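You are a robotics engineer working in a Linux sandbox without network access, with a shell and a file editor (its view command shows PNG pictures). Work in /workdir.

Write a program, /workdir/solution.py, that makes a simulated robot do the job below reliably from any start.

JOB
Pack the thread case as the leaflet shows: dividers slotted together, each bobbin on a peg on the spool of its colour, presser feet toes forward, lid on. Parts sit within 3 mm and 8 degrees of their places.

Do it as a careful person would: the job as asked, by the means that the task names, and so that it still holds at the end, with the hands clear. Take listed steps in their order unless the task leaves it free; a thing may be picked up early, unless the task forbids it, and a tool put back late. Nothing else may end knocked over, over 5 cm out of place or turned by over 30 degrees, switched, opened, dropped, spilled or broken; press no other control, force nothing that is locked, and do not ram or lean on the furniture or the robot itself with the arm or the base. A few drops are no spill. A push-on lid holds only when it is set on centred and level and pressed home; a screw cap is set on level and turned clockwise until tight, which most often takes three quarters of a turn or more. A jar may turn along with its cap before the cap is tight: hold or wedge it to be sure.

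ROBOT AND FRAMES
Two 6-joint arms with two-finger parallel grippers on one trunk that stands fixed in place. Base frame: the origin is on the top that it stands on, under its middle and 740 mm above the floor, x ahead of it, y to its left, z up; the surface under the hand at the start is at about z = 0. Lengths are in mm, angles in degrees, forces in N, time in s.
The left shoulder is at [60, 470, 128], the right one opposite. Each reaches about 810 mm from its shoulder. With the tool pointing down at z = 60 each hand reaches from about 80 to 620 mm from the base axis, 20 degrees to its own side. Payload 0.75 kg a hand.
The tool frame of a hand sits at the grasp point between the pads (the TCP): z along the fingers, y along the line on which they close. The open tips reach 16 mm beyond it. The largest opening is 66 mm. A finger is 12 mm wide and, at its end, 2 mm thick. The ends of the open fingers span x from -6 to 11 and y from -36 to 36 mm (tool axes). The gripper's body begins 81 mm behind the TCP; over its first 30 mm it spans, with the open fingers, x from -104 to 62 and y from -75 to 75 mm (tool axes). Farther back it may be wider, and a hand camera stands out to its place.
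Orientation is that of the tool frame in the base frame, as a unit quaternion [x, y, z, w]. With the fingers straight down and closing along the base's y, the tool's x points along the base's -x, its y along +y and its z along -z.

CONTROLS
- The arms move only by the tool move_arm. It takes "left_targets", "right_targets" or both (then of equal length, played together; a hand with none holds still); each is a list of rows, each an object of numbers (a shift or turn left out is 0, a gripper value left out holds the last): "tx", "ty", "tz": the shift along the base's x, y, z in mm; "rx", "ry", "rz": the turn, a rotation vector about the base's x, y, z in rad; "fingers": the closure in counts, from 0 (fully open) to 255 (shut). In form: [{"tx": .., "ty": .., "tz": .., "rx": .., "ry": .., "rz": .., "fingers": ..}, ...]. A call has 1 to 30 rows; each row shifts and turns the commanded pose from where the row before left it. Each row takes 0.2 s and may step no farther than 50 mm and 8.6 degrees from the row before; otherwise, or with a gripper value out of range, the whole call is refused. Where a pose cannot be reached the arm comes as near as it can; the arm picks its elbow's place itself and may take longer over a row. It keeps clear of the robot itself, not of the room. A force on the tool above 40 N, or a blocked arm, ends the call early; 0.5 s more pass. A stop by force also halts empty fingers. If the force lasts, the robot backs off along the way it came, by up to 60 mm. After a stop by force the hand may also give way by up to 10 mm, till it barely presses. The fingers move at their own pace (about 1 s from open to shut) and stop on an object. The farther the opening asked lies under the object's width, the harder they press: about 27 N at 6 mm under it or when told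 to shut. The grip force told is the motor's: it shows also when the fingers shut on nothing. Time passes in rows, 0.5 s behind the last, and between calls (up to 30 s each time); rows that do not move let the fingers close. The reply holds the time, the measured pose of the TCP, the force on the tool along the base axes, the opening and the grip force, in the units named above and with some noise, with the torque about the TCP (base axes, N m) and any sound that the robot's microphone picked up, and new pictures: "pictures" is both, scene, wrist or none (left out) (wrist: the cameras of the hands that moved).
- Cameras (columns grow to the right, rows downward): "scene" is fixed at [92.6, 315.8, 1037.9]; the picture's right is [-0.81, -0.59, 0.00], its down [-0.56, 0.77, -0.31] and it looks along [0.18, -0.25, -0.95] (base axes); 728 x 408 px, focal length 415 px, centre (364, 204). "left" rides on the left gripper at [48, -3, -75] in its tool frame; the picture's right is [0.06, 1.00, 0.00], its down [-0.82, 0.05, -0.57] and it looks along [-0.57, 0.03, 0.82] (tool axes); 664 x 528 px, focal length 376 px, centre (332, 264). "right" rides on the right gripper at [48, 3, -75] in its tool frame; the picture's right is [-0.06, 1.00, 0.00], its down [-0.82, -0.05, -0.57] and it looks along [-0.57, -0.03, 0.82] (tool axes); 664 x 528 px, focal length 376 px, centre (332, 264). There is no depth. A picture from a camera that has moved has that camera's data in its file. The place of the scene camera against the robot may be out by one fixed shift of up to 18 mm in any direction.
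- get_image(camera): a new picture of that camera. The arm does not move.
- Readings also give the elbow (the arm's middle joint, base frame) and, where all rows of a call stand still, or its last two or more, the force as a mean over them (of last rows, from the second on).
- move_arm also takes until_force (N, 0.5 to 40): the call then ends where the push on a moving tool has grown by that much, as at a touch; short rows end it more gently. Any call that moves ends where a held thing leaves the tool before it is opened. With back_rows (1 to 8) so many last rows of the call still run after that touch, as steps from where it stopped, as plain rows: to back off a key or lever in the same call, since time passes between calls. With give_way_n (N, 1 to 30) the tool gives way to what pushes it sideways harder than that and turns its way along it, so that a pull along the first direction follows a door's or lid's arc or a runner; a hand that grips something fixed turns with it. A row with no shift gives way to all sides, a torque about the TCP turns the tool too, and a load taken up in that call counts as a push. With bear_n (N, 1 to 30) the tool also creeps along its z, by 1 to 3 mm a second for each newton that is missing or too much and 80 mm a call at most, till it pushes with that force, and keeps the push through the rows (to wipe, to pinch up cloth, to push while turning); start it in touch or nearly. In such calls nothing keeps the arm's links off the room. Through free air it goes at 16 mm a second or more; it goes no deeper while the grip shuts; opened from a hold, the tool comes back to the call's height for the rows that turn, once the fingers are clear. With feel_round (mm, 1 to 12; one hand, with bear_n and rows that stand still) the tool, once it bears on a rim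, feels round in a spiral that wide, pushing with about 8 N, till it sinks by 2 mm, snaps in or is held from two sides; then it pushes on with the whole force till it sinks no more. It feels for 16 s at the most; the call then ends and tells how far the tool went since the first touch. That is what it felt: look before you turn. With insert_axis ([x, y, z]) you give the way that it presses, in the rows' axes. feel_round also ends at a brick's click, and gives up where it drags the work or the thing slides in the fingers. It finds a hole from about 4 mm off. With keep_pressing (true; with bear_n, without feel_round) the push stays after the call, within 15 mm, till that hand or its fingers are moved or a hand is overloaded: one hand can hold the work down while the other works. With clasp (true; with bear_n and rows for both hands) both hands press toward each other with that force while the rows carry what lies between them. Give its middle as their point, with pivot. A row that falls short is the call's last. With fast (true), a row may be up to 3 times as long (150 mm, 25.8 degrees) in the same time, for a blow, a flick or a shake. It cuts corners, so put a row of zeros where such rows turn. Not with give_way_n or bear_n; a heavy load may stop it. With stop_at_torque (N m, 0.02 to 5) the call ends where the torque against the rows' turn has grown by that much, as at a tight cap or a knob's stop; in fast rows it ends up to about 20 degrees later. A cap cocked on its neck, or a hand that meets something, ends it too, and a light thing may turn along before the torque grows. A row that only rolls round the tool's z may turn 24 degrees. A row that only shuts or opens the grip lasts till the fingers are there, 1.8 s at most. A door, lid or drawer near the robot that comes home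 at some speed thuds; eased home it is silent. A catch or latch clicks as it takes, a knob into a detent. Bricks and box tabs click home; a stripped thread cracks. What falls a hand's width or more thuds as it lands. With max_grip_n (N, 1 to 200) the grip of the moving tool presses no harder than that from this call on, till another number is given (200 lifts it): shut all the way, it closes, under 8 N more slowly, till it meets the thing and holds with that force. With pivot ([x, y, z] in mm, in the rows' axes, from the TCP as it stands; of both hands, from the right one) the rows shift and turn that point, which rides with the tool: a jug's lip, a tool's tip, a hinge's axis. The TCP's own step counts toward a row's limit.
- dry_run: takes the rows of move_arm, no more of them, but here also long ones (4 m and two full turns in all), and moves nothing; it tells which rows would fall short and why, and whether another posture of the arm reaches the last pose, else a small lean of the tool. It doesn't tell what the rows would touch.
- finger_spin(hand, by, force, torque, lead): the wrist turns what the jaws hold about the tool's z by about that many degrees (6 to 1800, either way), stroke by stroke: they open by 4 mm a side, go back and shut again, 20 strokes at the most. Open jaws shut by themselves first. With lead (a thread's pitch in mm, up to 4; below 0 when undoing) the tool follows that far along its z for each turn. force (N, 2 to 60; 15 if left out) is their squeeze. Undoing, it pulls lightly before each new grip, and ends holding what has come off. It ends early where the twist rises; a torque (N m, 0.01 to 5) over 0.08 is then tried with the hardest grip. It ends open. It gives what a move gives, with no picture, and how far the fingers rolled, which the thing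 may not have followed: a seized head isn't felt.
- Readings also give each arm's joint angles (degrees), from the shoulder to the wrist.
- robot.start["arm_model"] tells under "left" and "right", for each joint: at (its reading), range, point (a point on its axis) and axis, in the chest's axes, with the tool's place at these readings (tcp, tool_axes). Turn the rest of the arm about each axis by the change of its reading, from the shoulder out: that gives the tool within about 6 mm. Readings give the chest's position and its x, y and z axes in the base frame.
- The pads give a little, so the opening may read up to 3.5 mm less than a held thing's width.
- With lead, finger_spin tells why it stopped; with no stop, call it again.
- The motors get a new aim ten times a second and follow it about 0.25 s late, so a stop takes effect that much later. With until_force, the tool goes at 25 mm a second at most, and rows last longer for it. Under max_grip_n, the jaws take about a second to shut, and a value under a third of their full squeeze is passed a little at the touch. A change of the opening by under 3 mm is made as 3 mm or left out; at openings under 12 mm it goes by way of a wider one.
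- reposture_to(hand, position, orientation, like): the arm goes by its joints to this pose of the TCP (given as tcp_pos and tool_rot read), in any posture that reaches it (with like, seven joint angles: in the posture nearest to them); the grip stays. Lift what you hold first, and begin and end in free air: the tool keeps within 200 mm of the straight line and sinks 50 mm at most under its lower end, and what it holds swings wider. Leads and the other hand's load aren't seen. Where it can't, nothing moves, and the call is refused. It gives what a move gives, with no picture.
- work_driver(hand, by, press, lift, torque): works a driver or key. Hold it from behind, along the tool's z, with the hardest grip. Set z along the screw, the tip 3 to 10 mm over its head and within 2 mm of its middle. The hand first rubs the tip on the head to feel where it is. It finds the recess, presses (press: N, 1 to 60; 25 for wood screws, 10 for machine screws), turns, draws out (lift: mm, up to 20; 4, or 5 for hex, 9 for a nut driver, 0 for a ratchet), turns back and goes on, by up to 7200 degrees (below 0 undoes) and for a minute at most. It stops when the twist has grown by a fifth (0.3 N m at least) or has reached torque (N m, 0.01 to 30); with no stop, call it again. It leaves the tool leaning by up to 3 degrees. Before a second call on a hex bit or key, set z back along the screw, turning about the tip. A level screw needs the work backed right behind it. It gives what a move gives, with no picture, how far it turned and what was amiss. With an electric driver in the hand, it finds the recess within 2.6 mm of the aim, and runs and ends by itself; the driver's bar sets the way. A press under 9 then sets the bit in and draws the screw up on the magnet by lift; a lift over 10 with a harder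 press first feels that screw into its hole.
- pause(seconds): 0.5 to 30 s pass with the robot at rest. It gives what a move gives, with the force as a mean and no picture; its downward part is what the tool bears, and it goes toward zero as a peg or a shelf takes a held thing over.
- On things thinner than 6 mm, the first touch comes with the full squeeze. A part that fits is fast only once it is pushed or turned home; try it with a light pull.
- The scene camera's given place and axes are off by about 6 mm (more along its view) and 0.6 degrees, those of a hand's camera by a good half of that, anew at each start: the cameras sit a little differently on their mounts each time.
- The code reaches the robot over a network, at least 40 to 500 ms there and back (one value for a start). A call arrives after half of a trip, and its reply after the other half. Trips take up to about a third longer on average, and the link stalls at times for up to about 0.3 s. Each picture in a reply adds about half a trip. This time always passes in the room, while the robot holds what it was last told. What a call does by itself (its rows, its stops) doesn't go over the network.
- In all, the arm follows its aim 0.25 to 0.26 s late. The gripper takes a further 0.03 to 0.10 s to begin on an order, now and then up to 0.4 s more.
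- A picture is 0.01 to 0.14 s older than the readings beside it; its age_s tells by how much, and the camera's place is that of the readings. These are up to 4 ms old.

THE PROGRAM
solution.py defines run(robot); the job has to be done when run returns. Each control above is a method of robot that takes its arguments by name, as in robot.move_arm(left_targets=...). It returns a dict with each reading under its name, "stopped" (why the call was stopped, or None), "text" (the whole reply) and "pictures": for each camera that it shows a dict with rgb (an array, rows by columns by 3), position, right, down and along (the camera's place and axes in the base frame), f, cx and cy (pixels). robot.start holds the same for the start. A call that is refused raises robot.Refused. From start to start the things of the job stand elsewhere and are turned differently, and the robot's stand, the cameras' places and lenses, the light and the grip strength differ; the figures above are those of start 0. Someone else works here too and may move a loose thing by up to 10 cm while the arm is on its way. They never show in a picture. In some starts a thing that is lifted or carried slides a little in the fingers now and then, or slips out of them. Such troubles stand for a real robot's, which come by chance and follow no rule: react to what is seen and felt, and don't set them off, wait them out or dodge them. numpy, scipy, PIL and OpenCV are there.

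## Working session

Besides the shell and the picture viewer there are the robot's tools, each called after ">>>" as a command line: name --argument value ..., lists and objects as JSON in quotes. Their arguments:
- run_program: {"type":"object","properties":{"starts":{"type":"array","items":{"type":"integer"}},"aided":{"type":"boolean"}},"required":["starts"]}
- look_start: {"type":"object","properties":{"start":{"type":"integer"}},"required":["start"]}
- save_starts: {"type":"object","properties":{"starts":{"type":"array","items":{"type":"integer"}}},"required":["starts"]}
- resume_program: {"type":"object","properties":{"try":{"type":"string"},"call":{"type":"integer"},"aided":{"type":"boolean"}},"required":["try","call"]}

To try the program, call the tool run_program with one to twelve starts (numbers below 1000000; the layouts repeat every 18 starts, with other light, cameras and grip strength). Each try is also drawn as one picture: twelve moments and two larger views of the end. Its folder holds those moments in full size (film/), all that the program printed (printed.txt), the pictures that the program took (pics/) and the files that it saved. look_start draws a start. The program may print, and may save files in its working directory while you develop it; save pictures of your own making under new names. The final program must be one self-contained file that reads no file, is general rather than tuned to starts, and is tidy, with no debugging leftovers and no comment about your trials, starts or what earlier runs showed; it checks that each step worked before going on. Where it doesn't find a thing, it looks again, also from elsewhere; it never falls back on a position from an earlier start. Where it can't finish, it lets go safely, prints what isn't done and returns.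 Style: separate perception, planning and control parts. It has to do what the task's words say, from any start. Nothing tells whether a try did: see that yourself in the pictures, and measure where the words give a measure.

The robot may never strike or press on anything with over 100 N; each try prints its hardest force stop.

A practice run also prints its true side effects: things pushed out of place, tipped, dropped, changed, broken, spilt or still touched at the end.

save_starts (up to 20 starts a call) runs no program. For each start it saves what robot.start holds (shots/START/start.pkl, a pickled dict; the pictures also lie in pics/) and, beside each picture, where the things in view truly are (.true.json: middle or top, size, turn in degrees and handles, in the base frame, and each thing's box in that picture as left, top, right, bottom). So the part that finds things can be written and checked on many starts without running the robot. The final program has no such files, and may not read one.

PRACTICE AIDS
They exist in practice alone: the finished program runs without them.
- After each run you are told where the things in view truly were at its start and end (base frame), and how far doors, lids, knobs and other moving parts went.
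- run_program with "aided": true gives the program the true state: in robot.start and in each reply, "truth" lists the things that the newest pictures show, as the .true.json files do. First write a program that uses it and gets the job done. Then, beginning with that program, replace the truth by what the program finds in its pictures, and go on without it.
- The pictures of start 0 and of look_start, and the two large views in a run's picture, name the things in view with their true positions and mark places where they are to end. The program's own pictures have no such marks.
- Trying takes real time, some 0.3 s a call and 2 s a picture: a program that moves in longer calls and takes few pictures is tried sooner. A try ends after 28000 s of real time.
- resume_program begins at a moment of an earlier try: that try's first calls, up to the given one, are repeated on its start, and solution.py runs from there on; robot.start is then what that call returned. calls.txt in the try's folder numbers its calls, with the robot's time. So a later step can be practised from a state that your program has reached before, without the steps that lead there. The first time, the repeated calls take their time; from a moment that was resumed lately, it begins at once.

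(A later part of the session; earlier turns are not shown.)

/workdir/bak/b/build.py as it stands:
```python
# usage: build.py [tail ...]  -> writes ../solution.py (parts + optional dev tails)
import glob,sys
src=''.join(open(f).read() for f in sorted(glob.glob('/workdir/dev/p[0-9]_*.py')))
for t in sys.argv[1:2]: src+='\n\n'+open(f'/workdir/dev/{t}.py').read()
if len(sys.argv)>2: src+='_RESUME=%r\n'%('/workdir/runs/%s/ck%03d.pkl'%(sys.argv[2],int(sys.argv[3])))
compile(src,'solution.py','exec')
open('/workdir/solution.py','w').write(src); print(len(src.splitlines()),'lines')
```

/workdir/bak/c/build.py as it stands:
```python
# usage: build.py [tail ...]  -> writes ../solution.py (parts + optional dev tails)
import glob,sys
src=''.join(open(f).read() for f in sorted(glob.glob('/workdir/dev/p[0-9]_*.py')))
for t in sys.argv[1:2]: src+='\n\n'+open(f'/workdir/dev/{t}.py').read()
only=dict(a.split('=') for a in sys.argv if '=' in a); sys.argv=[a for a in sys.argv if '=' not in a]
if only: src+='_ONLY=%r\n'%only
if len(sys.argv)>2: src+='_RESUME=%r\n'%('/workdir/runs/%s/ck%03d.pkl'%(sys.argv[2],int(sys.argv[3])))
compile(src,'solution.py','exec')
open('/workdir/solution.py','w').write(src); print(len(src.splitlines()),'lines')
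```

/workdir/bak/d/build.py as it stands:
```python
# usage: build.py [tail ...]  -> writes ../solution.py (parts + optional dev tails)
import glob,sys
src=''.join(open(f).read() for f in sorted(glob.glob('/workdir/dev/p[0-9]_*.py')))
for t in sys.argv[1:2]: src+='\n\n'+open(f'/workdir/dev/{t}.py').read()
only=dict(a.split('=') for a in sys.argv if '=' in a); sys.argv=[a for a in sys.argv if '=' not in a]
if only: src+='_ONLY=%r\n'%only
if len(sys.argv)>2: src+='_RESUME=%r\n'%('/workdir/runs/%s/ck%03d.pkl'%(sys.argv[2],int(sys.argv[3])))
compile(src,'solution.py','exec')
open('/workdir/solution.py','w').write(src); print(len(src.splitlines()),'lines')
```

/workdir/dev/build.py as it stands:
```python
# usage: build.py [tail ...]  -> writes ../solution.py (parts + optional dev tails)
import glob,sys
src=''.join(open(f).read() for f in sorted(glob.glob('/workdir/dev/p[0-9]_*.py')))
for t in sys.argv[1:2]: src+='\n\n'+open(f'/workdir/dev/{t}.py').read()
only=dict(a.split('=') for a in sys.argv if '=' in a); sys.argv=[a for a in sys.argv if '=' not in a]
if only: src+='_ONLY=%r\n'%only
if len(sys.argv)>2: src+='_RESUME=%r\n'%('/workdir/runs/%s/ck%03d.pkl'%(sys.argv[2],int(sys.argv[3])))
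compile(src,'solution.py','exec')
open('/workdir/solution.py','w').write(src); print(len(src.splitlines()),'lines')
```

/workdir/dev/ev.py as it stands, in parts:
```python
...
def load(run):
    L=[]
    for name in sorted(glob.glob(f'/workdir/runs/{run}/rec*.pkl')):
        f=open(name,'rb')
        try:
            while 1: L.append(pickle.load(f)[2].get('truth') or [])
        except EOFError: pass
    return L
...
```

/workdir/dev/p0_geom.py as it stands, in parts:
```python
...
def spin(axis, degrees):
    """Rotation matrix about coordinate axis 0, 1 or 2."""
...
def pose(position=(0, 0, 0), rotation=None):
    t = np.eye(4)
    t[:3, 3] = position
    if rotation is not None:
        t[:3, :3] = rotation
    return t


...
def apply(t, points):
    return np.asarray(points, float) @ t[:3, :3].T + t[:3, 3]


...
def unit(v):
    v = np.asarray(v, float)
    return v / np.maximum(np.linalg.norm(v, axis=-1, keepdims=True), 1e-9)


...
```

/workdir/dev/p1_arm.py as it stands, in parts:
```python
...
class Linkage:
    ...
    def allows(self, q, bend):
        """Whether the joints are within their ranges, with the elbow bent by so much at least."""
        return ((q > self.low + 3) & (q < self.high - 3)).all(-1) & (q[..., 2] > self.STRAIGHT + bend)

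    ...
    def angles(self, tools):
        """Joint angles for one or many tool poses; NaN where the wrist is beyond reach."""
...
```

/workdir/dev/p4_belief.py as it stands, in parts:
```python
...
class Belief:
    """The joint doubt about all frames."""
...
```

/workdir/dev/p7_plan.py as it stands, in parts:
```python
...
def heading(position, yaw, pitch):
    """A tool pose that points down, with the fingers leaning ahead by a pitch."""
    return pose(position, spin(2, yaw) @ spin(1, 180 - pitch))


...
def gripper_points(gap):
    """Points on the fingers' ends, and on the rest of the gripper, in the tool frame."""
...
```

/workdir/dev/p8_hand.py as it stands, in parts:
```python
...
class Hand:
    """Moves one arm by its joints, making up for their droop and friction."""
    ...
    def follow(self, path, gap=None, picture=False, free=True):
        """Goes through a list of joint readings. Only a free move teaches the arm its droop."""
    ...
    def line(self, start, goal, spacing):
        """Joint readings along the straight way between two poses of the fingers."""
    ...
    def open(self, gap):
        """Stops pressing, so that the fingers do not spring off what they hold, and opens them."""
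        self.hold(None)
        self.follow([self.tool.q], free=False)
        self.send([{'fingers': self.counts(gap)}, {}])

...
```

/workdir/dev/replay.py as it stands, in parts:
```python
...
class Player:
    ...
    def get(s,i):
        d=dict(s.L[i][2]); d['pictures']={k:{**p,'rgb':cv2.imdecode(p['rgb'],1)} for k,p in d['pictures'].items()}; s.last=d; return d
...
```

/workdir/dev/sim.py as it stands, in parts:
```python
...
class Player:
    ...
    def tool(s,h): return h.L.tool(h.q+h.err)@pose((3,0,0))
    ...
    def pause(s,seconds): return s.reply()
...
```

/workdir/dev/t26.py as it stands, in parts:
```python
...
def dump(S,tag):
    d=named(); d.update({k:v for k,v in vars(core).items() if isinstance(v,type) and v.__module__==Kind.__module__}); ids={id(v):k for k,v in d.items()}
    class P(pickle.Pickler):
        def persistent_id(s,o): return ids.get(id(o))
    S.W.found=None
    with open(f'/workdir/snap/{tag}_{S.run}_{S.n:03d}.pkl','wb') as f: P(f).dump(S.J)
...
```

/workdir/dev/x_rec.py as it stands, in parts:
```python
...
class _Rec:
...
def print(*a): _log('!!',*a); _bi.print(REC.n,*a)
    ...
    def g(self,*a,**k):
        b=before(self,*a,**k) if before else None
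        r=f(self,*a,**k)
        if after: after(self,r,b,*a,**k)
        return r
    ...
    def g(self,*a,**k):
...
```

View /workdir/v/a.png

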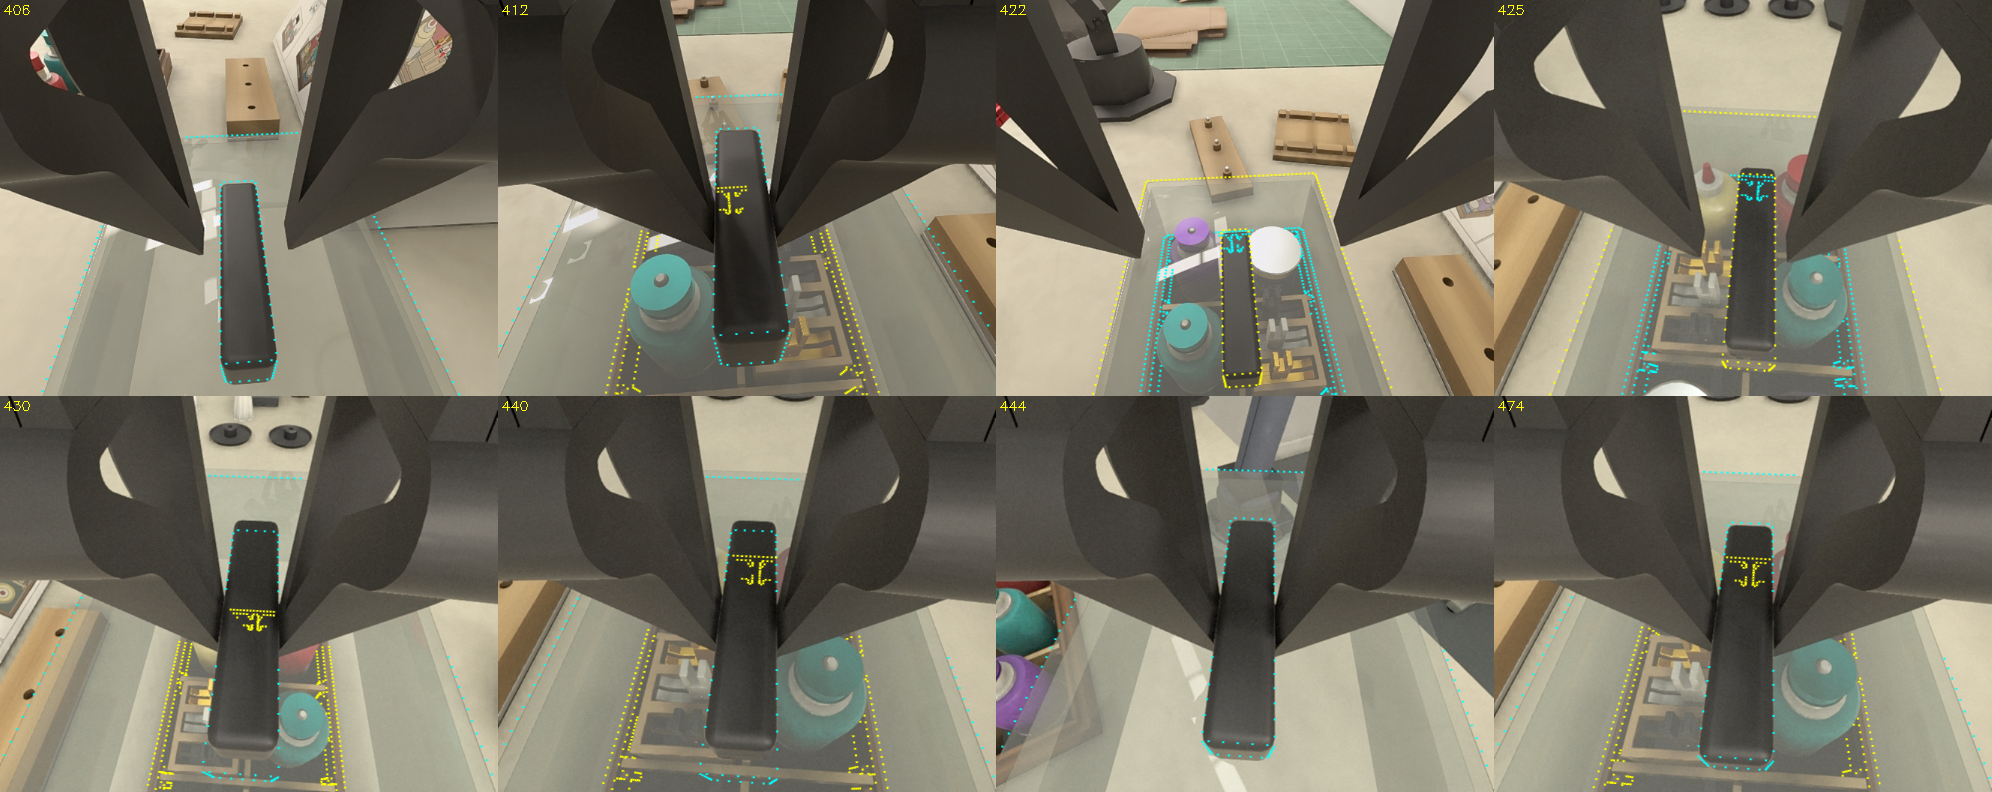

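```bash
cd /workdir/dev && cat ev.py; cat > t.py <<'EOF'
from replay import *
for run,ns in (('020_start71',(406,411,412,418,422,425,440,474,478)),('020_start54',(412,426,430)),('020_start64',(424,428)),('020_start67',(399,403))):
  p=Player(run)
  for n in ns:
    T=p.L[n][2].get('truth') or []; print(run,n,len(T),[(t['name'],t['centre']) for t in T if 'lid' in t['name'] or 'case' in t['name']])
print(p.L[3][2]['truth'][0])
EOF
python t.py; cat p4_belief.py
```

```text
# ev.py RUN [n ...] : true errors in the case frame (aided runs) at call n (default: last)
import pickle,glob,sys,numpy as np
def load(run):
    L=[]
    for name in sorted(glob.glob(f'/workdir/runs/{run}/rec*.pkl')):
        f=open(name,'rb')
        try:
            while 1: L.append(pickle.load(f)[2].get('truth') or [])
        except EOFError: pass
    return L
G={'long divider':[(0,0,18)],'short divider':[(-33.5,0,18),(33.5,0,18)],'foot block':[(0,-28.5,25)],'oil bottle':[(-67,-31,45)],'pin tin':[(67,-31,28.5)],
 'bobbin peg':[(x,31,67) for x in (-67,0,67)]}
for c,x in zip(('red','teal','purple'),(-67,0,67)): G[c+' spool']=[(x,31,35)]; G[c+' bobbin']=[(x,31,79)]
for c,x in zip(('gold','white','black'),(-19,0,19)): G[c+' presser foot']=[(x,-28.5,53)]
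def errs(T):
    c=[t for t in T if t['name']=='thread case']
    if not c: return []
    c=c[0]; a=np.radians(c['yaw']); R=np.array([[np.cos(a),np.sin(a),0],[-np.sin(a),np.cos(a),0],[0,0,1]]); out=[]
    for t in T:
        if t['name'] in G:
            p=R@(np.array(t['centre'])-(*c['centre'][:2],0)); e=min((p-g for g in G[t['name']]),key=np.linalg.norm)
            out.append((t['name'],e,t.get('tilt',0),(t.get('yaw',0)-c['yaw'])%360))
    return out
if __name__=='__main__':
    L=load(sys.argv[1])
    for n in sys.argv[2:] or [max(i for i,t in enumerate(L) if len(t)>10)]:
        print(n,'; '.join('%s %.1f %.1f %.0f%s%s'%(nm.replace(' presser foot','F').replace('divider','D').replace(' spool','S').replace(' bobbin','B'),*e,' t%d'%t if t else '',' y%d'%y if 'foot' in nm else '') for nm,e,t,y in errs(L[int(n)]) if np.linalg.norm(e)<30).replace('-0.','-.').replace(' 0.',' .'))
020_start71 406 16 [('thread case', [263.0, 14.0, 15.0])]
020_start71 411 16 [('thread case', [263.0, 14.0, 15.0])]
020_start71 412 16 [('thread case', [263.0, 14.0, 15.0])]
020_start71 418 16 [('thread case', [263.0, 14.0, 15.0])]
020_start71 422 16 [('thread case', [264.0, 14.0, 15.0])]
020_start71 425 16 [('thread case', [264.0, 14.0, 15.0])]
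020_start71 440 16 [('thread case', [264.0, 14.0, 15.0])]
020_start71 474 16 [('thread case', [263.0, 15.0, 15.0])]
020_start71 478 16 [('thread case', [263.0, 15.0, 15.0])]
020_start54 412 16 [('thread case', [348.0, 40.0, 15.0])]
020_start54 426 16 [('thread case', [348.0, 40.0, 15.0])]
020_start54 430 16 [('thread case', [348.0, 40.0, 15.0])]
020_start64 424 16 [('thread case', [239.0, -36.0, 15.0])]
020_start64 428 16 [('thread case', [239.0, -36.0, 15.0])]
020_start67 399 16 [('thread case', [276.0, 51.0, 15.0])]
020_start67 403 16 [('thread case', [276.0, 51.0, 15.0])]
{'name': 'thread case', 'centre': [276.0, 51.0, 15.0], 'size': [215.0, 138.0, 30.0], 'yaw': -29.0, 'tilt': 0, 'foot_top_z': [0.0, 30.0]}


# ============================================================================
# Perception: one Kalman filter over the arms' errors, the cameras and all things
# ============================================================================

class Frame:
    """A pose in a parent frame (None is the base), whose doubt the filter keeps."""

    scale = None

    def __init__(self, parent, local):
        self.parent, self.local = parent, local

    def link(self):
        """The pose in the parent, and how it steps with this frame's unknowns."""
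        return self.local, np.eye(6)

    def correct(self, step):
        self.local = self.local @ nudge(step)

    @property
    def pose(self):
        return self.local if self.parent is None else self.parent.pose @ self.local


class Tool(Frame):
    """Where the fingers truly are: the motors' readings with fixed, load-bound and passing errors."""

    FIXED = (0.6, 0.5, 0.6, 1.5, 2.5, 2.5)
    SAG = (0.001, 0.03, 0.05, 0.3, 0.4, 0.001)
    PASSING = np.array([0.05, 0.06, 0.08, 0.1, 0.1, 0.1])
    DRIFT = 0.015
    DOUBT = np.r_[FIXED, SAG, PASSING, 1, 0.5, 1]

    def __init__(self, linkage, q):
        self.parent, self.linkage, self.q = None, linkage, q
        self.errors = np.r_[np.zeros(18), 3, 0, 0]
        self.correct(0)

    def error_at(self, q):
        return self.errors[:6] + self.errors[6:12] * self.linkage.loads(q) + self.errors[12:18]

    def pose_at(self, q):
        return self.linkage.tool(q + self.error_at(q)) @ pose(self.errors[18:])

    def angles(self, tools):
        """The readings at which the fingers are truly at these poses."""
        q = self.linkage.angles(tools @ pose(-self.errors[18:]))
        return q - self.error_at(q - self.errors[:6] if q.ndim == 1 else self.q)

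    def link(self):
        joints = np.kron(np.eye(2), self.local[:3, :3].T) @ self.linkage.slopes(self.q + self.error_at(self.q))
        return self.local, np.hstack([joints, joints * self.linkage.loads(self.q), joints, np.eye(6, 3)])

    def correct(self, step):
        self.errors = self.errors + step
        self.local = self.pose_at(self.q)


class Scale:
    """By how many percent a sort of thing looks larger than its model, about a point in it."""

    def __init__(self, centre):
        self.centre, self.excess = centre, 0.0

    def correct(self, step):
        self.excess += step[0]


class Belief:
    """The joint doubt about all frames."""

    PICTURE_FLOOR = np.diag([0.12, 0.12, 0.2, 0.12, 0.12, 0.08]) ** 2

    def __init__(self):
        self.cov, self.slots = np.zeros((0, 0)), {}

    def add(self, frame, doubt):
        n = len(self.cov)
        self.slots[frame] = slice(n, n + len(doubt))
        self.cov = np.pad(self.cov, (0, len(doubt)))
        self.loosen(frame, doubt)
        return frame

    def remove(self, frame):
        gone = self.slots.pop(frame)
        self.cov = np.delete(np.delete(self.cov, gone, 0), gone, 1)
        size = gone.stop - gone.start
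        self.slots = {other: slice(slot.start - size, slot.stop - size) if slot.start > gone.start else slot
                      for other, slot in self.slots.items()}

    def loosen(self, frame, doubt, about=None):
        """Adds doubt, along the frame's own axes or along those of a pose in it."""
        slot, turn = self.slots[frame], np.eye(len(doubt)) if about is None else carry_step(about)
        self.cov[slot, slot] += turn @ np.diag(np.square(doubt)) @ turn.T

    def in_base(self, frame):
        if frame is None:
            return np.eye(4), np.zeros((6, len(self.cov)))
        (t, slopes), (local, own) = self.in_base(frame.parent), frame.link()
        slopes = carry_step(inverse(local)) @ slopes
        slopes[:, self.slots[frame]] += own
        return t @ local, slopes

    def between(self, a, b):
        """The pose of b in a, and how it steps with all unknowns."""
        (ta, slopes_a), (tb, slopes_b) = self.in_base(a), self.in_base(b)
        t = inverse(ta) @ tb
        return t, slopes_b - carry_step(inverse(t)) @ slopes_a

    def apparent(self, a, b):
        """The same, as it seems to a camera at a: what looks larger seems nearer."""
        t, slopes = self.between(a, b)
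        if b.scale:
            ray = apply(t, b.scale.centre) / 100
            slopes[:3, self.slots[b.scale]] -= (ray @ t[:3, :3])[:, None]
            t = pose(-ray * b.scale.excess) @ t
        return t, slopes

    def guess(self, a, b):
        t, slopes = self.apparent(a, b)
        return t, slopes @ self.cov @ slopes.T

    def observe(self, a, b, fit):
        """Takes in a measured pose of b in a."""
        blur = np.linalg.inv(np.eye(6) + fit.information @ self.PICTURE_FLOOR)
        information, pull = blur @ fit.information, blur @ fit.pull
        total = np.zeros(len(self.cov))
        for _ in range(3):
            t, slopes = self.apparent(a, b)
            shared = self.cov @ slopes.T
            gain = shared @ np.linalg.inv(np.eye(6) + information @ slopes @ shared)
            step = gain @ (pull - information @ (step_of(inverse(fit.pose) @ t) - slopes @ total)) - total
            total += step
            for frame, slot in self.slots.items():
                frame.correct(step[slot])
        self.cov -= gain @ information @ shared.T
        self.cov = (self.cov + self.cov.T) / 2

    def attach(self, frame, parent):
        """Hangs a frame on a new parent, right where it is."""
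        t, slopes = self.between(parent, frame)
        slot, shared = self.slots[frame], slopes @ self.cov
        self.cov[slot], self.cov[:, slot] = shared, shared.T
        self.cov[slot, slot] = shared @ slopes.T
        frame.parent, frame.local = parent, t

    def turn(self, frame, by):
        """Describes the same body by another frame, which lies at a pose in the old one."""
        slot, carry = self.slots[frame], carry_step(inverse(by))
        self.cov[slot] = carry @ self.cov[slot]
        self.cov[:, slot] = self.cov[:, slot] @ carry.T
        frame.local = frame.local @ by

    def put(self, frame, parent, local, doubt, about=None):
        """Forgets what was known of a frame and sets it at a pose in a parent."""
        if frame in self.slots:
            self.remove(frame)
        frame.parent, frame.local = parent, local
        self.loosen(self.add(frame, np.zeros(6)), doubt, about)

    def moved(self, tool, q):
        """New readings: the passing errors fade with the way that each joint went."""
        kept = np.exp(-np.abs(q - tool.q) / 4 - 0.3 * (np.abs(q - tool.q).max() > 0.15))
        rows = np.arange(len(self.cov))[self.slots[tool]][12:18]
        self.cov[rows] *= kept[:, None]
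        self.cov[:, rows] *= kept
        self.cov[rows, rows] += (1 - kept ** 2) * tool.PASSING ** 2
        self.cov[rows - 12, rows - 12] += tool.DRIFT ** 2 * np.abs(q - tool.q)
        tool.q = q
        tool.correct(np.r_[np.zeros(12), (kept - 1) * tool.errors[12:18], np.zeros(3)])
```

```bash
cd /workdir/dev && grep -n BRING ../runs/020_start70/log.txt | cut -d: -f2 | cut -d' ' -f1,3,4 | tr '\n' ';'; echo; ./lg 020_start70 131 172 "divider|m case" | cut -c1-100 | sed 's/ g miss//' | tr '\n' ';'; echo; echo; ./lg 020_start70 262 332 "divider|m case|strip|g miss" | cut -c1-130
```

```text
21 long divider;39 short divider;58 short divider;74 red spool;109 teal spool;123 purple spool;170 peg clock;194 peg clock;215 peg clock;230 red bobbin;245 teal bobbin;262 purple bobbin;328 foot block;348 oil bottle;389 pin tin;408 gold foot;
131 m purple spool .32 .42 w36 [0 0 .1 0 0 0];131 true-est [1.6 -.1 -3.2];133 settle 1 [.9 .2 -.4] [.9 .2 -.4];134 [.1 -1.9 4.5] F [1.9 -3.7 2.6];135 [-.7 -1.1 -1.5] F [8.8 -13.6 -1.9];136 [-.4 -1.2 4.5] F [3.6 -5.8 2.6];137 m purple spool .34 .50 w36 [-.5 .1 -.3 .1 .3 0];137 true-est [1.5 .5 -2.6];138 [-.1 -.9 4.2] F [-9.9 13.7 3.2];139 [-1.3 -.4 -1.8] F [2.0 -4.2 -5.0];140 [-.6 -1.1 4.2] F [3.5 -5.4 9.8];141 [-1.3 -.8 .1] F [.1 .9 -4.6];142 [-.5 -1.6 4.1] F [-2.3 .7 6.2];143 [-1.1 -.5 -1.3] F [9.0 -14.4 -2.6];144 [-.4 -.7 4.2] F [.6 -2.2 7.3];145 m purple spool .35 .50 w36 [0 0 -.2 -.1 -.2 0];145 true-est [1.0 .5 -2.4];145 opening +14;149 m purple spool .35 .67 w40 [1.0 .9 .9 -.3 -.1 -.1];149 put off [-1.4 -1.2 .4 .3 -.1];149 PICK purple spool left cost .1 [356.1 21.1 8.2] grip [0 0 38.0] 1 lean 7 to case;150 m purple spool .33 .53 w40 [-.1 -.1 .2 -.1 .1 0];151 m purple spool .38 .70 w40 [-.1 0 .5 0 .2 .1];152 settle 0 [0 -.6 .8];154 [-.7 .7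 -1.7] F [1.9 -2.3 -6.2];154 picked gap 42.3 [.6 0 -.7 0 -.1 0];155 m purple spool .34 .41 w36 [-.2 -.2 -.2 -.3 .1 0];155 true-est [1.1 -.1 -2.3];156 m purple spool .35 .58 w36 [0 0 .1 0 .1 0];156 true-est [.9 -.1 -2.0];160 settle 3 [.4 1.4 -1.5] [.4 1.4 -1.5];161 [1.4 1.0 3.9] F [.5 1.0 6.6];162 [1.2 .6 -.3] F [-1.5 3.6 -5.1];163 [2.1 .3 3.8] F [1.2 -1.4 4.7];164 [.4 2.5 -2.2] F [2.4 -1.7 -5.3];165 [1.4 1.1 3.7] F [2.0 -2.8 8.2];166 m purple spool .36 .70 w36 [-.2 0 0 0 .1 0];166 true-est [.7 0 -2.4];166 opening +14;170 m purple spool .34 .52 w40 [-.7 -.1 .5 -.3 0 0];170 put off [-.1 .1 .2 .2 0];170 BRING peg clock 477.3 cpu 167 real 1103;170 PICK peg right cost 1.5 [276.9 -172.5 .3] grip [0 0 23.7] 1 lean 15 to purple spool;172 m peg .77 1.02 w40 [-.3 .4 -1.0 .1 .1 0];

262 m teal spool .20 .31 w12 [.1 -.1 -.1 0 0 0]
262 m peg None 00 .64 w0 
262 m teal bobbin .42 08 w37 [0 -.2 0 0 -.1 -.1]
262 put off [.4 -.1 0 0 0]
262 BRING purple bobbin clock 703.0 cpu 217 real 1524
262 PICK purple bobbin left cost .4 [238.3 322.3 25.2] grip [0 0 4.0] 1 lean 7 to peg
263 m purple bobbin .33 .34 w40 [.8 .3 -.2 0 .1 0]
264 m purple bobbin .27 .32 w40 [.6 .3 -.1 -.1 0 -.1]
265 settle 0 [-.4 .6 -.7]
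267 picked gap 23.6 [-.2 .3 1.2 -.1 0 0]
268 m purple bobbin .43 .44 w31 [0 -.1 .5 -.7 -.2 0]
268 m purple spool .41 .47 w11 [-.2 .1 .3 .1 0 0]
268 m peg .58 .19 w4 [-.1 .2 .1 0 0 0]
268 true-est [-.1 .3 1.1]
269 m purple bobbin .45 .40 w31 [0 -.1 .3 -.1 .1 0]
269 m purple spool .44 .52 w11 [0 .1 .3 0 0 0]
269 m peg False .35 -.19 w2 
269 !! the peg is not where it was
272 find peg 1 00 []
274 find peg 2 .70 [(.7, 464, -587, 66), (.69, 453, -565, 120), (.66, 443, -576, 0)]
275 find peg 1 00 [(.13, 468, -535, 66), (.11, 434, -547, 90)]
275 find peg 2 .58 [(.58, 326, -541, 0), (.54, 342, -560, 66), (.46, 337, -535, 120)]
276 find peg 1 00 [(.25, 340, -501, 120), (.18, 316, -512, 90), (.16, 329, -535, 66)]
276 find peg 2 .30 [(.3, 179, -623, 120), (.3, 215, -623, 66), (.29, 180, -627, 90)]
277 find peg 1 00 [(.37, 205, -587, 120), (.27, 218, -614, 66), (.27, 209, -645, 66)]
282 find peg 6 .50 [(.5, 322, -539, 120), (.36, 457, -574, 90), (.29, 518, -178, 66)]
284 find peg 1 00 [(.21, 328, -599, 66), (.14, 327, -566, 120), (.12, 325, -599, 90)]
284 find peg 6 00 [(.28, 517, -176, 66), (.27, 522, -588, 0), (.23, 509, -182, 120)]
288 find peg 10 00 [(.18, 501, -582, 120), (.17, -51, -306, 90), (.14, 691, 615, 66)]
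292 !! no clear way for the left hand
295 find peg 1 .44 [(.44, 459, -548, 120), (.43, 176, -621, 90), (.4, 472, -564, 66)]
296 find peg 1 00 [(.22, 444, -578, 120), (.18, 456, -568, 120), (.14, 459, -580, 66)]
296 find peg 1 .43 [(.43, 176, -621, 90), (.38, 314, -511, 120), (.32, 320, -528, 0)]
297 find peg 1 00 [(.33, 181, -625, 120), (.22, 200, -614, 66), (.2, 187, -609, 0)]
297 find peg 1 .35 [(.35, 325, -540, 120), (.34, 325, -541, 120), (.31, 320, -529, 0)]
298 find peg 1 00 []
300 find peg 2 .58 [(.58, 358, 19, 0), (.58, 358, 19, 0), (.28, 534, 185, 120)]
301 find peg 1 1.08 [(1.08, 357, 21, 0)]
302 m purple bobbin .32 .19 w31 [.1 -.1 .2 0 -.1 0]
303 m purple bobbin .38 .35 w31 [.1 0 .2 .2 -.1 0]
304 settle 0 [-.3 -.6 .4] [-.3 -.6 .4]
306 m purple bobbin .39 .38 w31 [-.1 .2 -.4 .4 .3 0]
306 opening +6
310 m purple bobbin .66 .38 w40 [-1.6 1.1 -.1 .1 .1 .1]
310 put off [-.8 -1.9 0 0 0]
310 PICK purple bobbin left cost 1.9 [189.2 128.1 .2] grip [0 0 6.5] 1 lean 7 to peg
311 m purple bobbin .60 .36 w40 [-.6 -.6 .2 -.1 .1 0]
312 m purple bobbin .55 .40 w40 [-1.0 -.2 .2 0 .1 0]
313 settle 0 [-.5 0 .3]
315 picked gap 23.3 [0 0 .6 -.1 0 0]
316 m purple bobbin .44 .45 w31 [-.2 .8 0 .4 -.2 0]
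316 m purple spool .37 .47 w11 [-.1 .2 .2 .1 .1 0]
316 m peg .69 .41 w5 [.6 1.0 0 0 0 0]
316 true-est [-.2 .2 -.5]
317 m purple bobbin .46 .37 w31 [0 0 -.1 .1 -.1 0]
317 m purple spool .41 .50 w11 [0 .1 .1 0 0 0]
317 m peg .45 -.11 w2 [0 0 0 0 0 0]
317 true-est [-.2 .6 -.3]
321 settle 3 [1.2 .3 -.4] [1.2 .3 -.4]
324 m purple bobbin .62 .41 w29 [.1 -.3 -.2 -3.4 -.9 0]
324 m purple spool .44 .50 w7 [.1 .1 .2 .1 0 0]
324 m peg .47 .23 w0 [.1 .2 0 -.1 0 0]
324 true-est [-.3 -.2 -.5]
324 opening +14
328 m purple spool .26 .14 w13 [0 -.1 -.1 0 0 0]
328 m peg None 00 .50 w0 
328 m purple bobbin .41 .29 w36 [-.2 .3 0 0 0 -.2]
328 put off [.8 .3 0 0 0]
328 BRING foot block clock 972.5 cpu 335 real 2040
328 PICK foot block right cost 2.7 [206.7 -228.6 -.9] grip [0 0 34.0] 0 lean 23 to case
330 m foot block .46 .47 w40 [.8 -1.0 -.7 -.1 -.1 .3]
331 m foot block .42 .44 w40 [-.3 -.2 .9 -.1 .1 .1]
```

```bash
cd /workdir/dev && ./lg 020_start62 153 172 "divider|m case|spool" | cut -c1-100 | sed 's/ g miss//' | tr '\n' ';'; echo; echo;  ./lg 020_start62 204 211 "divider|m case|spool" | cut -c1-100 | sed 's/ g miss//' | tr '\n' ';'; echo; echo; ./lg 020_start62 255 264 "divider|m case|spool" | cut -c1-100 | sed 's/ g miss//' | tr '\n' ';'; echo; echo; ./lg 020_start64 223 240 "divider|m case|spool" | cut -c1-100 | sed 's/ g miss//' | tr '\n' ';'; echo; for r in 54 62 64 67 68 70 71; do python ev.py 020_start$r; done; grep -h "PICK.*to table" ../runs/020*/log.txt; grep -h LABEL ../runs/020*/log.txt | uniq | tr '\n' ' '
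```

```text
153 settle 3 [.9 -1.6 -.5];155 [-.8 -.1 -1.1] F [-.3 .4 -5.7];155 picked gap 19.6 [0 1.5 .6 -.1 0 0];156 m peg .39 .26 w33 [-.1 .1 -.2 -.4 .5 0];156 true-est [1.1 -1.0 .7];157 m peg .41 .29 w33 [-.2 -.1 .3 .3 .3 0];157 true-est [.9 -1.2 .8];160 settle 2 [.6 -.6 .1] [.6 -.6 .1];161 [1.1 .5 .7] F [1.1 2.3 4.2];162 [1.2 -.3 2.0] F [2.4 1.5 6.0];163 m peg False .35 .42 w32 SHIFT .35/97>.35/117 ;163 true-est [.7 -.5 1.3];164 [-.1 0 -.8] F [-.2 -.2 -5.8];164 !! the peg does not go home;166 [.1 .6 -1.5] F [-.7 -.3 -5.4];167 m peg .39 .25 w32 [0 -.3 .8 .4 -.2 0];167 true-est [.4 1.0 .1];168 m peg .40 .33 w33 [0 -.1 .3 .1 0 0];168 true-est [.7 .7 -.2];169 settle 0 [.3 -.2 -.1] [.3 -.2 -.1];170 [.9 .5 -.1] F [-.7 -.3 2.8];171 [1.1 .3 2.9] F [2.6 1.5 9.3];172 m peg .36 .47 w31 [.1 -.3 .9 .4 -.2 0];172 true-est [-.1 .8 -1.0];172 opening +14;

204 m peg False .29 .33 w30 SHIFT .18/116>.29/114 ;204 true-est [-.5 .3 1.3];205 m peg .25 .44 w33 [-.5 .5 -.5 1.9 2.0 0];206 m peg .36 .41 w33 [.2 .2 .1 .3 -.6 0];206 true-est [.1 -1.5 2.3];207 m peg .48 .43 w33 [-.1 .2 .5 .4 -.6 0];207 true-est [-.2 -1.3 1.9];208 settle 0 [.2 .4 -.4] [.2 .4 -.4];209 [.4 .4 .7] F [1.7 2.9 4.1];210 [-.1 .6 1.3] F [9.0 17.1 1.8];211 m peg .53 .36 w32 [-.6 .1 .8 .1 -.3 0];211 true-est [.1 .5 .4];211 opening +14;

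255 m purple bobbin False .19 05 w33 SHIFT .24/72>.19/173 ;255 m peg None 00 00 w0 ;255 true-est [1.2 -.2 1.3];256 m purple bobbin .35 09 w31 [.1 -.1 .1 0 -.1 0];257 m purple bobbin .27 .11 w32 [-.1 0 -.1 0 .1 0];257 m peg None 00 00 w0 ;257 true-est [.6 .2 1.8];258 m purple bobbin .37 06 w31 [0 0 0 0 0 0];258 m peg None 00 00 w0 ;258 true-est [.3 -.1 1.5];261 settle 2 [-.3 .4 -.3] [-.3 .4 -.3];262 [0 -.4 .4] F [1.1 -3.1 1.3];263 [-.3 -.7 1.8] F [-3.9 6.1 2.1];264 m purple bobbin .29 .20 w29 [-.1 0 -.1 .1 .3 0];264 m peg .44 .42 w0 [.1 -.1 .1 0 0 0];264 true-est [.5 -.6 2.0];264 opening +14;

224 settle 1 [.6 .1 -.6] [.6 .1 -.6];225 [.8 -.7 .4] F [.3 -1.3 3.4];226 [1.6 -.3 4.1] F [2.3 -3.9 6.6];227 [.6 .5 -.9] F [-2.8 8.5 -3.1];228 [.9 -.5 3.8] F [2.1 -6.1 10.5];229 m teal bobbin False .37 .31 w29 SHIFT .36/131>.37/151 ;229 m peg .61 .34 w0 [-.1 .3 .1 -.1 0 .1];229 true-est [-.5 .1 -.7];230 [.9 -1.1 -1.0] F [.9 0 -4.1];230 !! the teal bobbin does not go home;232 [1.0 -.8 -2.5] F [1.0 -1.0 -6.2];233 m teal bobbin .30 .34 w31 [0 0 -.1 .1 .4 0];233 m peg .51 .53 w21 [-.3 0 -.2 0 0 .1];233 true-est [-1.1 -.1 -.4];234 m teal bobbin .41 .36 w30 [-.1 0 .3 -.2 0 0];234 m peg .50 .22 w7 [0 0 0 0 0 0];234 true-est [-.9 .1 -.5];235 settle 0 [-.1 -.5 .2] [-.1 -.5 .2];236 [.1 -.4 -.6] F [-.3 -2.3 3.4];237 [.8 -1.3 4.1] F [4.7 -11.9 4.8];238 [.8 .4 -1.5] F [5.1 -14.8 -1.3];239 [1.1 -.1 3.8] F [3.7 -8.8 7.9];240 m teal bobbin .41 .16 w29 [.2 0 -.1 -.1 -1.0 0];240 m peg .68 .64 w0 [.1 .1 -.1 0 0 0];240 true-est [0 .1 -1.0];240 opening +14;
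431 long D .0 .0 0; short D .5 1.2 0; short D -.5 -.2 0; redS -.1 -.3 0; bobbin peg -.1 -.3 0; redB -.1 -.3 0; tealS .8 2.0 0; bobbin peg .9 1.4 0; tealB -.2 2.0 0; purpleS .9 1.4 0; bobbin peg .8 2.0 0; purpleB .9 1.4 0; foot block -.1 1.5 0 y180; goldF -.0 .8 0 y0; whiteF -1.0 .4 0 y1
292 long D -.1 1.0 0; short D .5 1.4 0; short D -.6 .6 0; redS .6 .4 0; bobbin peg .6 .4 0; redB .6 .4 0; tealS -1.2 1.0 0; bobbin peg .9 1.8 0; tealB -1.3 2.0 0; purpleS .9 1.8 0; bobbin peg -1.2 1.0 0; purpleB .9 1.8 0
429 long D .0 .0 0; short D -.5 .0 0; short D .5 -.0 0; redS .0 -.9 0; bobbin peg .7 -.7 0; redB .9 -.4 0; tealS -.3 -.6 0; bobbin peg .6 -.1 0; tealB .6 -.1 0; purpleS .7 -.7 0; bobbin peg .5 -1.8 0; purpleB 1.6 -.2 0; foot block 1.6 -.1 0 y0; goldF .9 .8 0 y1; whiteF .3 .3 0 y0
404 long D .4 1.4 0; short D -.1 .8 0; short D .5 .6 0; redS .3 .6 0; bobbin peg 1.0 1.0 0; redB .3 .6 0; tealS -.1 2.1 0; bobbin peg .3 .6 0; tealB .4 1.2 0; purpleS 1.0 1.0 0; bobbin peg .4 1.2 0; purpleB .1 .5 0; foot block -.1 -.2 0 y181; goldF .5 -.0 0 y1; whiteF .8 .3 0 y1
374 long D .0 1.0 0; short D -.5 .2 0; short D .5 .8 0; redS .0 -.6 0; bobbin peg .2 1.7 0; redB .1 .4 0; tealS .2 2.0 0; bobbin peg .1 .4 0; tealB .1 1.0 0; purpleS .2 1.7 0; bobbin peg .1 1.0 0; purpleB .2 1.7 0; foot block .0 .5 0 y180
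449 long D .0 .0 0; short D 1.4 1.4 0; short D -.0 .4 0; redS .7 .2 0; bobbin peg .7 .2 0; redB 1.7 .0 0; tealS -.2 -.4 0; bobbin peg .3 .7 0; tealB 1.0 .4 0; purpleS -.7 .9 0; bobbin peg .0 .6 0; purpleB .5 1.7 0; foot block -.2 1.0 0 y0
479 long D -.0 1.0 0; short D .5 1.0 0; short D -.5 1.0 0; redS .0 1.0 0; bobbin peg -1.0 1.0 0; redB .0 -.0 0; tealS -.0 1.0 0; bobbin peg -1.0 -.0 0; tealB -.0 .0 0; purpleS .0 1.0 0; bobbin peg -.0 .0 0; purpleB -1.0 1.0 0; foot block 1.0 -.5 0 y1; goldF 1.0 -.5 0 y1; whiteF 1.0 -.5 0 y1
136 PICK peg left cost 13.5 [433.2 62.0 9.6] grip [0.0 0.0 23.7] 1 lean 7 to table
238 PICK foot block right cost 9.9 [85.2 -309.0 -0.1] grip [0.0 0.0 31.0] 1 lean 7 to table
21 LABEL 13 21 LABEL 14 21 LABEL 20 22 LABEL 19 21 LABEL 39 21 LABEL 21 21 LABEL 22 21 LABEL 13 21 LABEL 17 
```

```bash
cd /workdir/dev && cat > x_guard.py <<'EOF'
import pickle
def run(robot):
    B=Belief(); h=Hand(robot,'right',B,robot.pause(seconds=.5)); l=Hand(robot,'left',B,robot.pause(seconds=.5)); g=np.random.default_rng(1); out=[]
    l.follow([l.tool.angles(heading((250,560,280),25,0))])
    h.follow([h.tool.angles(heading((260,-250,230),48,0))]); here=h.linkage.tool(h.aim)
    while len(out)<520:
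        pole=len(out)>=400; c=np.array((-8,0,0) if pole else (60,-470,0)); b=np.radians(g.uniform(-90,20) if pole else g.uniform(10,100)); u=np.array([np.cos(b),np.sin(b),0])
        a=g.uniform(0,360); R=spin(2,a)@spin(1,g.uniform(0,40))@spin(2,g.uniform(0,360))@spin(1,180); z=g.uniform(20,250) if pole else g.uniform(20,120)
        T=np.array([pose(c+u*r+(0,0,z),R) for r in (np.linspace(260,20,30) if pole else np.linspace(260,86,30))]); q=h.linkage.angles(T); ok=h.linkage.allows(q,10)&(np.abs(q[:,3])<80)
        n=ok.argmin() if not ok.all() else 30
        if n<22 or np.abs(q[:n,5]).max()>160: continue
        T=T[:n]; rows=[dict(zip(('tx','ty','tz','rx','ry','rz'),np.r_[b[:3,3]-a[:3,3],Rotation.from_matrix(b[:3,:3]@a[:3,:3].T).as_rotvec()].tolist())) for a,b in zip([here,*T],T)]
        f=rows[0]['fingers']=int(g.choice([0,180]))
        try: txt=robot.dry_run(right_targets=rows)['text']
        except robot.Refused as e: txt='REFUSED '+str(e)
        out.append((pole,T,q[:n],f,txt))
    pickle.dump(out,open('guard.pkl','wb')); print(out[0][-1][:500])
EOF
python build.py x_guard
```

```text
2287 lines
```

>>> run_program --starts '[68]' --aided true

```text
start 68: the program ran to its end; ended at 85 s after 526 calls; force stops 0; side effects: none; picture: runs/021_start68/film.png
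truly, at the start (base frame, mm): thread case middle [264.0, 16.0, 15.0], turned 2.0 degrees; long divider middle [517.0, 321.0, 22.0], turned -91.0 degrees; short divider middle [437.0, 322.0, 22.0], turned -91.0 degrees; short divider middle [477.0, 322.0, 22.0], turned -91.0 degrees; red spool middle [312.0, 505.0, 29.0], turned -23.0 degrees; bobbin peg middle [67.0, 131.0, 19.0], turned 69.0 degrees; red bobbin middle [346.0, 247.0, 30.0], turned -76.0 degrees; teal spool middle [460.0, 158.0, 29.0], turned -144.0 degrees; bobbin peg middle [413.0, 64.0, 10.0], turned 83.0 degrees; teal bobbin middle [318.0, 360.0, 30.0], turned -76.0 degrees; purple spool middle [402.0, 495.0, 29.0], turned 50.0 degrees; bobbin peg middle [195.0, 143.0, 19.0], turned 151.0 degrees; purple bobbin middle [332.0, 303.0, 30.0], turned -76.0 degrees; foot block middle [256.0, -338.0, 19.0], turned 110.0 degrees; gold presser foot middle [154.0, -378.0, 19.0], turned -91.0 degrees; white presser foot middle [167.0, -243.0, 19.0], turned -47.0 degrees
truly, at the end (base frame, mm): thread case middle [264.0, 16.0, 15.0], turned 2.0 degrees; long divider middle [517.0, 321.0, 22.0], turned -91.0 degrees; short divider middle [437.0, 322.0, 22.0], turned -91.0 degrees; short divider middle [477.0, 322.0, 22.0], turned -91.0 degrees; red spool middle [312.0, 505.0, 29.0], turned -23.0 degrees; bobbin peg middle [67.0, 131.0, 19.0], turned 69.0 degrees; red bobbin middle [346.0, 247.0, 30.0], turned -76.0 degrees; teal spool middle [460.0, 158.0, 29.0], turned -144.0 degrees; bobbin peg middle [413.0, 64.0, 10.0], turned 83.0 degrees; teal bobbin middle [318.0, 360.0, 30.0], turned -76.0 degrees; purple spool middle [402.0, 495.0, 29.0], turned 50.0 degrees; bobbin peg middle [195.0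, 143.0, 19.0], turned 151.0 degrees; purple bobbin middle [332.0, 303.0, 30.0], turned -76.0 degrees; foot block middle [256.0, -338.0, 19.0], turned 110.0 degrees; gold presser foot middle [154.0, -378.0, 19.0], turned -91.0 degrees; white presser foot middle [167.0, -243.0, 19.0], turned -47.0 degrees
right hand would fall short: row 17, 18, 19, 20, 21, 22, 23, 24, 25, 26, 27, 28, 29, 30 (row 17: the arm would meet the robot's body; short by 6.0 mm and 0.0 degrees; no clear posture reaches the last pose from here)
```

```bash
cd /workdir/dev && python build.py x_rec; cat > guard.py <<'EOF'
from replay import *
import re,collections
D=pickle.load(open('/workdir/runs/021_start68/guard.pkl','rb')); S=[]; C=collections.Counter()
for pole,T,q,f,txt in D:
    m=re.search(r'\(row (\d+): ([^;]*); short by ([\d.]+)',txt); C[pole,m and m[2],m and int(m[1])==1]+=1
    if m and int(m[1])>1 and 'body' in m[2]:
        i=int(m[1])-1; u=unit(T[0,:3,3]-T[1,:3,3]); S.append((pole,pose(u*float(m[3]))@T[i],q[i],f,u))
if __name__=='__main__':
  print(C)
  for pole,c in ((0,(60,-470)),(1,(-8,0))):
    R=[]
    for p,t,q,f,u in S:
        if p==pole:
            P=np.vstack(gripper_points(66 if f==0 else 20)); Q=apply(t,P); r=np.hypot(*(Q[:,:2]-c).T)+1000*(Q[:,2]>(900 if pole else 190)); i=r.argmin(); R.append((r[i],Q[i,2],*P[i],f,np.hypot(*(t[:2,3]-c)),t[2,3],q[2]))
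    R=np.array(sorted(R)); print(pole,len(R)); print(R[::len(R)//16].round())
EOF
python guard.py
```

```text
2406 lines
Counter({(False, "the arm would meet the robot's body", False): 374, (True, "the arm would meet the robot's body", False): 102, (False, 'joint 6 at its end (1 is at the shoulder)', True): 16, (True, None, None): 15, (False, None, None): 10, (True, 'joint 6 at its end (1 is at the shoulder)', True): 3})
0 374
[[   5.  179.  -23.   75. -103.  180.  117.  115.  158.]
 [  29.  186.   38.  -75. -115.  180.  133.   89.  160.]
 [  39.  157.   66.  -17. -105.    0.  129.   70.  162.]
 [  48.  174.  -38.   75. -115.  180.  139.   66.  160.]
 [  54.  188.   40.   -8. -190.    0.  195.   60.  169.]
 [  61.  128.   66.  -17. -105.  180.  142.   45.  163.]
 [  67.  175.   66.  -17.  -70.  180.  127.   99.  149.]
 [  70.  168.   30.  -58.  -36.    0.  112.  107.  144.]
 [  75.  166.  -38.  -75.  -78.  180.  156.   86.  148.]
 [  78.  188.   40.  -40. -190.    0.  174.   27.  163.]
 [  84.  123.   38.  -75. -115.    0.  189.   35.  158.]
 [  87.  105.   38.  -75.  -78.    0.  155.   26.  157.]
 [  92.  116.   38.   75. -115.  180.  194.   23.  158.]
 [  95.  147.   38.  -75.  -78.  180.  162.   54.  147.]
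 [  99.  105.  -38.  -75.  -78.    0.  181.   25.  151.]
 [ 108.  166.   66.  -17.  -70.  180.  142.   75.  144.]
 [ 119.   67.   -5.  -34.   16.    0.  157.   65.  138.]]
1 102
[[   0.  299.   23.   60. -115.    0.   52.  178.   89.]
 [   2.  242.  -38.   22.  -96.  180.   68.  162.   69.]
 [   3.  237.   30.   33.  -50.    0.   30.  178.   73.]
 [   3.  320.    8.    8. -115.  180.   35.  209.   65.]
 [   4.  287.   51.   -6. -105.    0.   40.  176.   57.]
 [   5.  213.   38.   45.  -78.  180.   73.  152.   85.]
 [   6.  253.   51.    6. -105.  180.   38.  145.   72.]
 [   7.  204. -104.    7. -125.    0.  145.  118.   87.]
 [   9.  197.    8.   75.  -78.  180.   79.  113.  110.]
 [  11.  272.   38.  -75.  -78.  180.   65.  171.  101.]
 [  14.  184.  -38.  -60.  -78.    0.   79.  104.  100.]
 [  17.  201.   38.  -75.  -78.    0.   43.   89.  102.]
 [  22.  273.  -23.   75.  -78.  180.   90.  187.   92.]
 [  24.   85.   38.   75.  -78.  180.  119.   57.   72.]
 [  30.   79. -104.   22.  -81.  180.  144.   31.   56.]
 [  33.  169. -104.  -22. -125.    0.  100.   29.   95.]
 [  40.  132.   38.   75.  -78.  180.  104.   41.   80.]]
```

```bash
cd /workdir/dev && cat > t.py <<'EOF'
from guard import *
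from scipy.optimize import least_squares
T=np.array([s[1] for s in S if not s[0]]); F=np.array([s[3]==0 for s in S if not s[0]]); Q=np.array([s[2] for s in S if not s[0]])
def res(x,full=False):
    top,bot=x[:2]; sp=x[2:].reshape(-1,4); out=[]
    for k,(a,b,c,r) in enumerate(sp):
        for s in (1,-1):
            P=np.c_[np.full(len(T),a),s*(b-(23*~F if k<2 else 0*F)),np.full(len(T),c)]; W=np.einsum('nij,nj->ni',T[:,:3,:3],P)+T[:,:3,3]-(60,-470,0)
            W[:,2]-=np.clip(W[:,2],bot,top); out.append(np.linalg.norm(W,axis=1)-r)
    return np.array(out) if full else np.min(out,0)
g=np.random.default_rng(0); best=None
for i in range(25):
    x0=np.r_[100,20, 0,34,10,110, 0,50,-40,100, 0,55,-90,125, 48,0,-80,115, -80,0,-100,110, 0,0,-170,115]+g.normal(size=26)*10
    r=least_squares(res,x0,loss='soft_l1',f_scale=2)
    if best is None or r.cost<best.cost: best=r
print(best.x[:2],best.x[2:].reshape(-1,4).round(),np.percentile(best.fun,[0,2,10,50,90,98,100]),np.bincount(res(best.x,True).argmin(0)//2))
b=np.degrees(np.arctan2(T[:,1,3]+470,T[:,0,3]-60))
for lo in range(10,100,10): m=(b>lo)&(b<lo+10); print(lo,best.fun[m].mean().round(1),best.fun[m].std().round(1),end='; ')
EOF
python t.py
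```

```text
[12.74 54.84] [[  23.  -11.   51.   93.]
 [  -5.  -48.  -44.   92.]
 [  -5.   26.  -99.  185.]
 [  -1.   35.  -17.  148.]
 [ 306.  -19.  181.  -26.]
 [-226.  -30.   -2.   49.]] [-21.   -15.4  -10.27   0.23   7.52  12.59  24.4 ] [ 41   0  71 257   0   5]
10 0.2 7.6; 20 1.5 7.0; 30 0.3 8.1; 40 0.9 6.8; 50 -0.6 6.7; 60 -2.5 6.5; 70 -3.4 5.6; 80 -2.1 5.7; 90 -1.5 7.0; 
```

```bash
cd /workdir/dev && cat > t.py <<'EOF'
from guard import *
from scipy.optimize import least_squares
T=np.array([s[1] for s in S if not s[0]]); F=np.array([s[3]==0 for s in S if not s[0]]); Q=np.array([s[2] for s in S if not s[0]]); U=np.array([s[4] for s in S if not s[0]])
az=np.degrees(np.arctan2(-(U*T[:,:3,1]).sum(1),-(U*T[:,:3,0]).sum(1)))  # where the base is, in tool axes
im=np.full((620,1800,3),255,np.uint8)
for t,a,f in zip(T,np.abs(az),F):
    k=min(int((a+22.5)//45),4); P=apply(t,[(0,0,0),(0,0,-200)])-(60,-470,0); p=np.c_[np.hypot(P[:,0],P[:,1])*1.4+k*360,610-P[:,2]*1.8].astype(int)
    cv2.line(im,tuple(p[0]),tuple(p[1]),(200,0,0) if f else (0,0,200),1,cv2.LINE_AA); cv2.circle(im,tuple(p[0]),2,(0,0,0),-1)
for k in range(5):
    for r in (0,100,150,200): cv2.line(im,(k*360+int(r*1.4),0),(k*360+int(r*1.4),620),(0,170,0),1)
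for z in (0,100,200): cv2.line(im,(0,610-int(z*1.8)),(1800,610-int(z*1.8)),(0,170,0),1)
cv2.imwrite('/workdir/v/a.png',im)
EOF
python t.py
```

```text
(no output)
```

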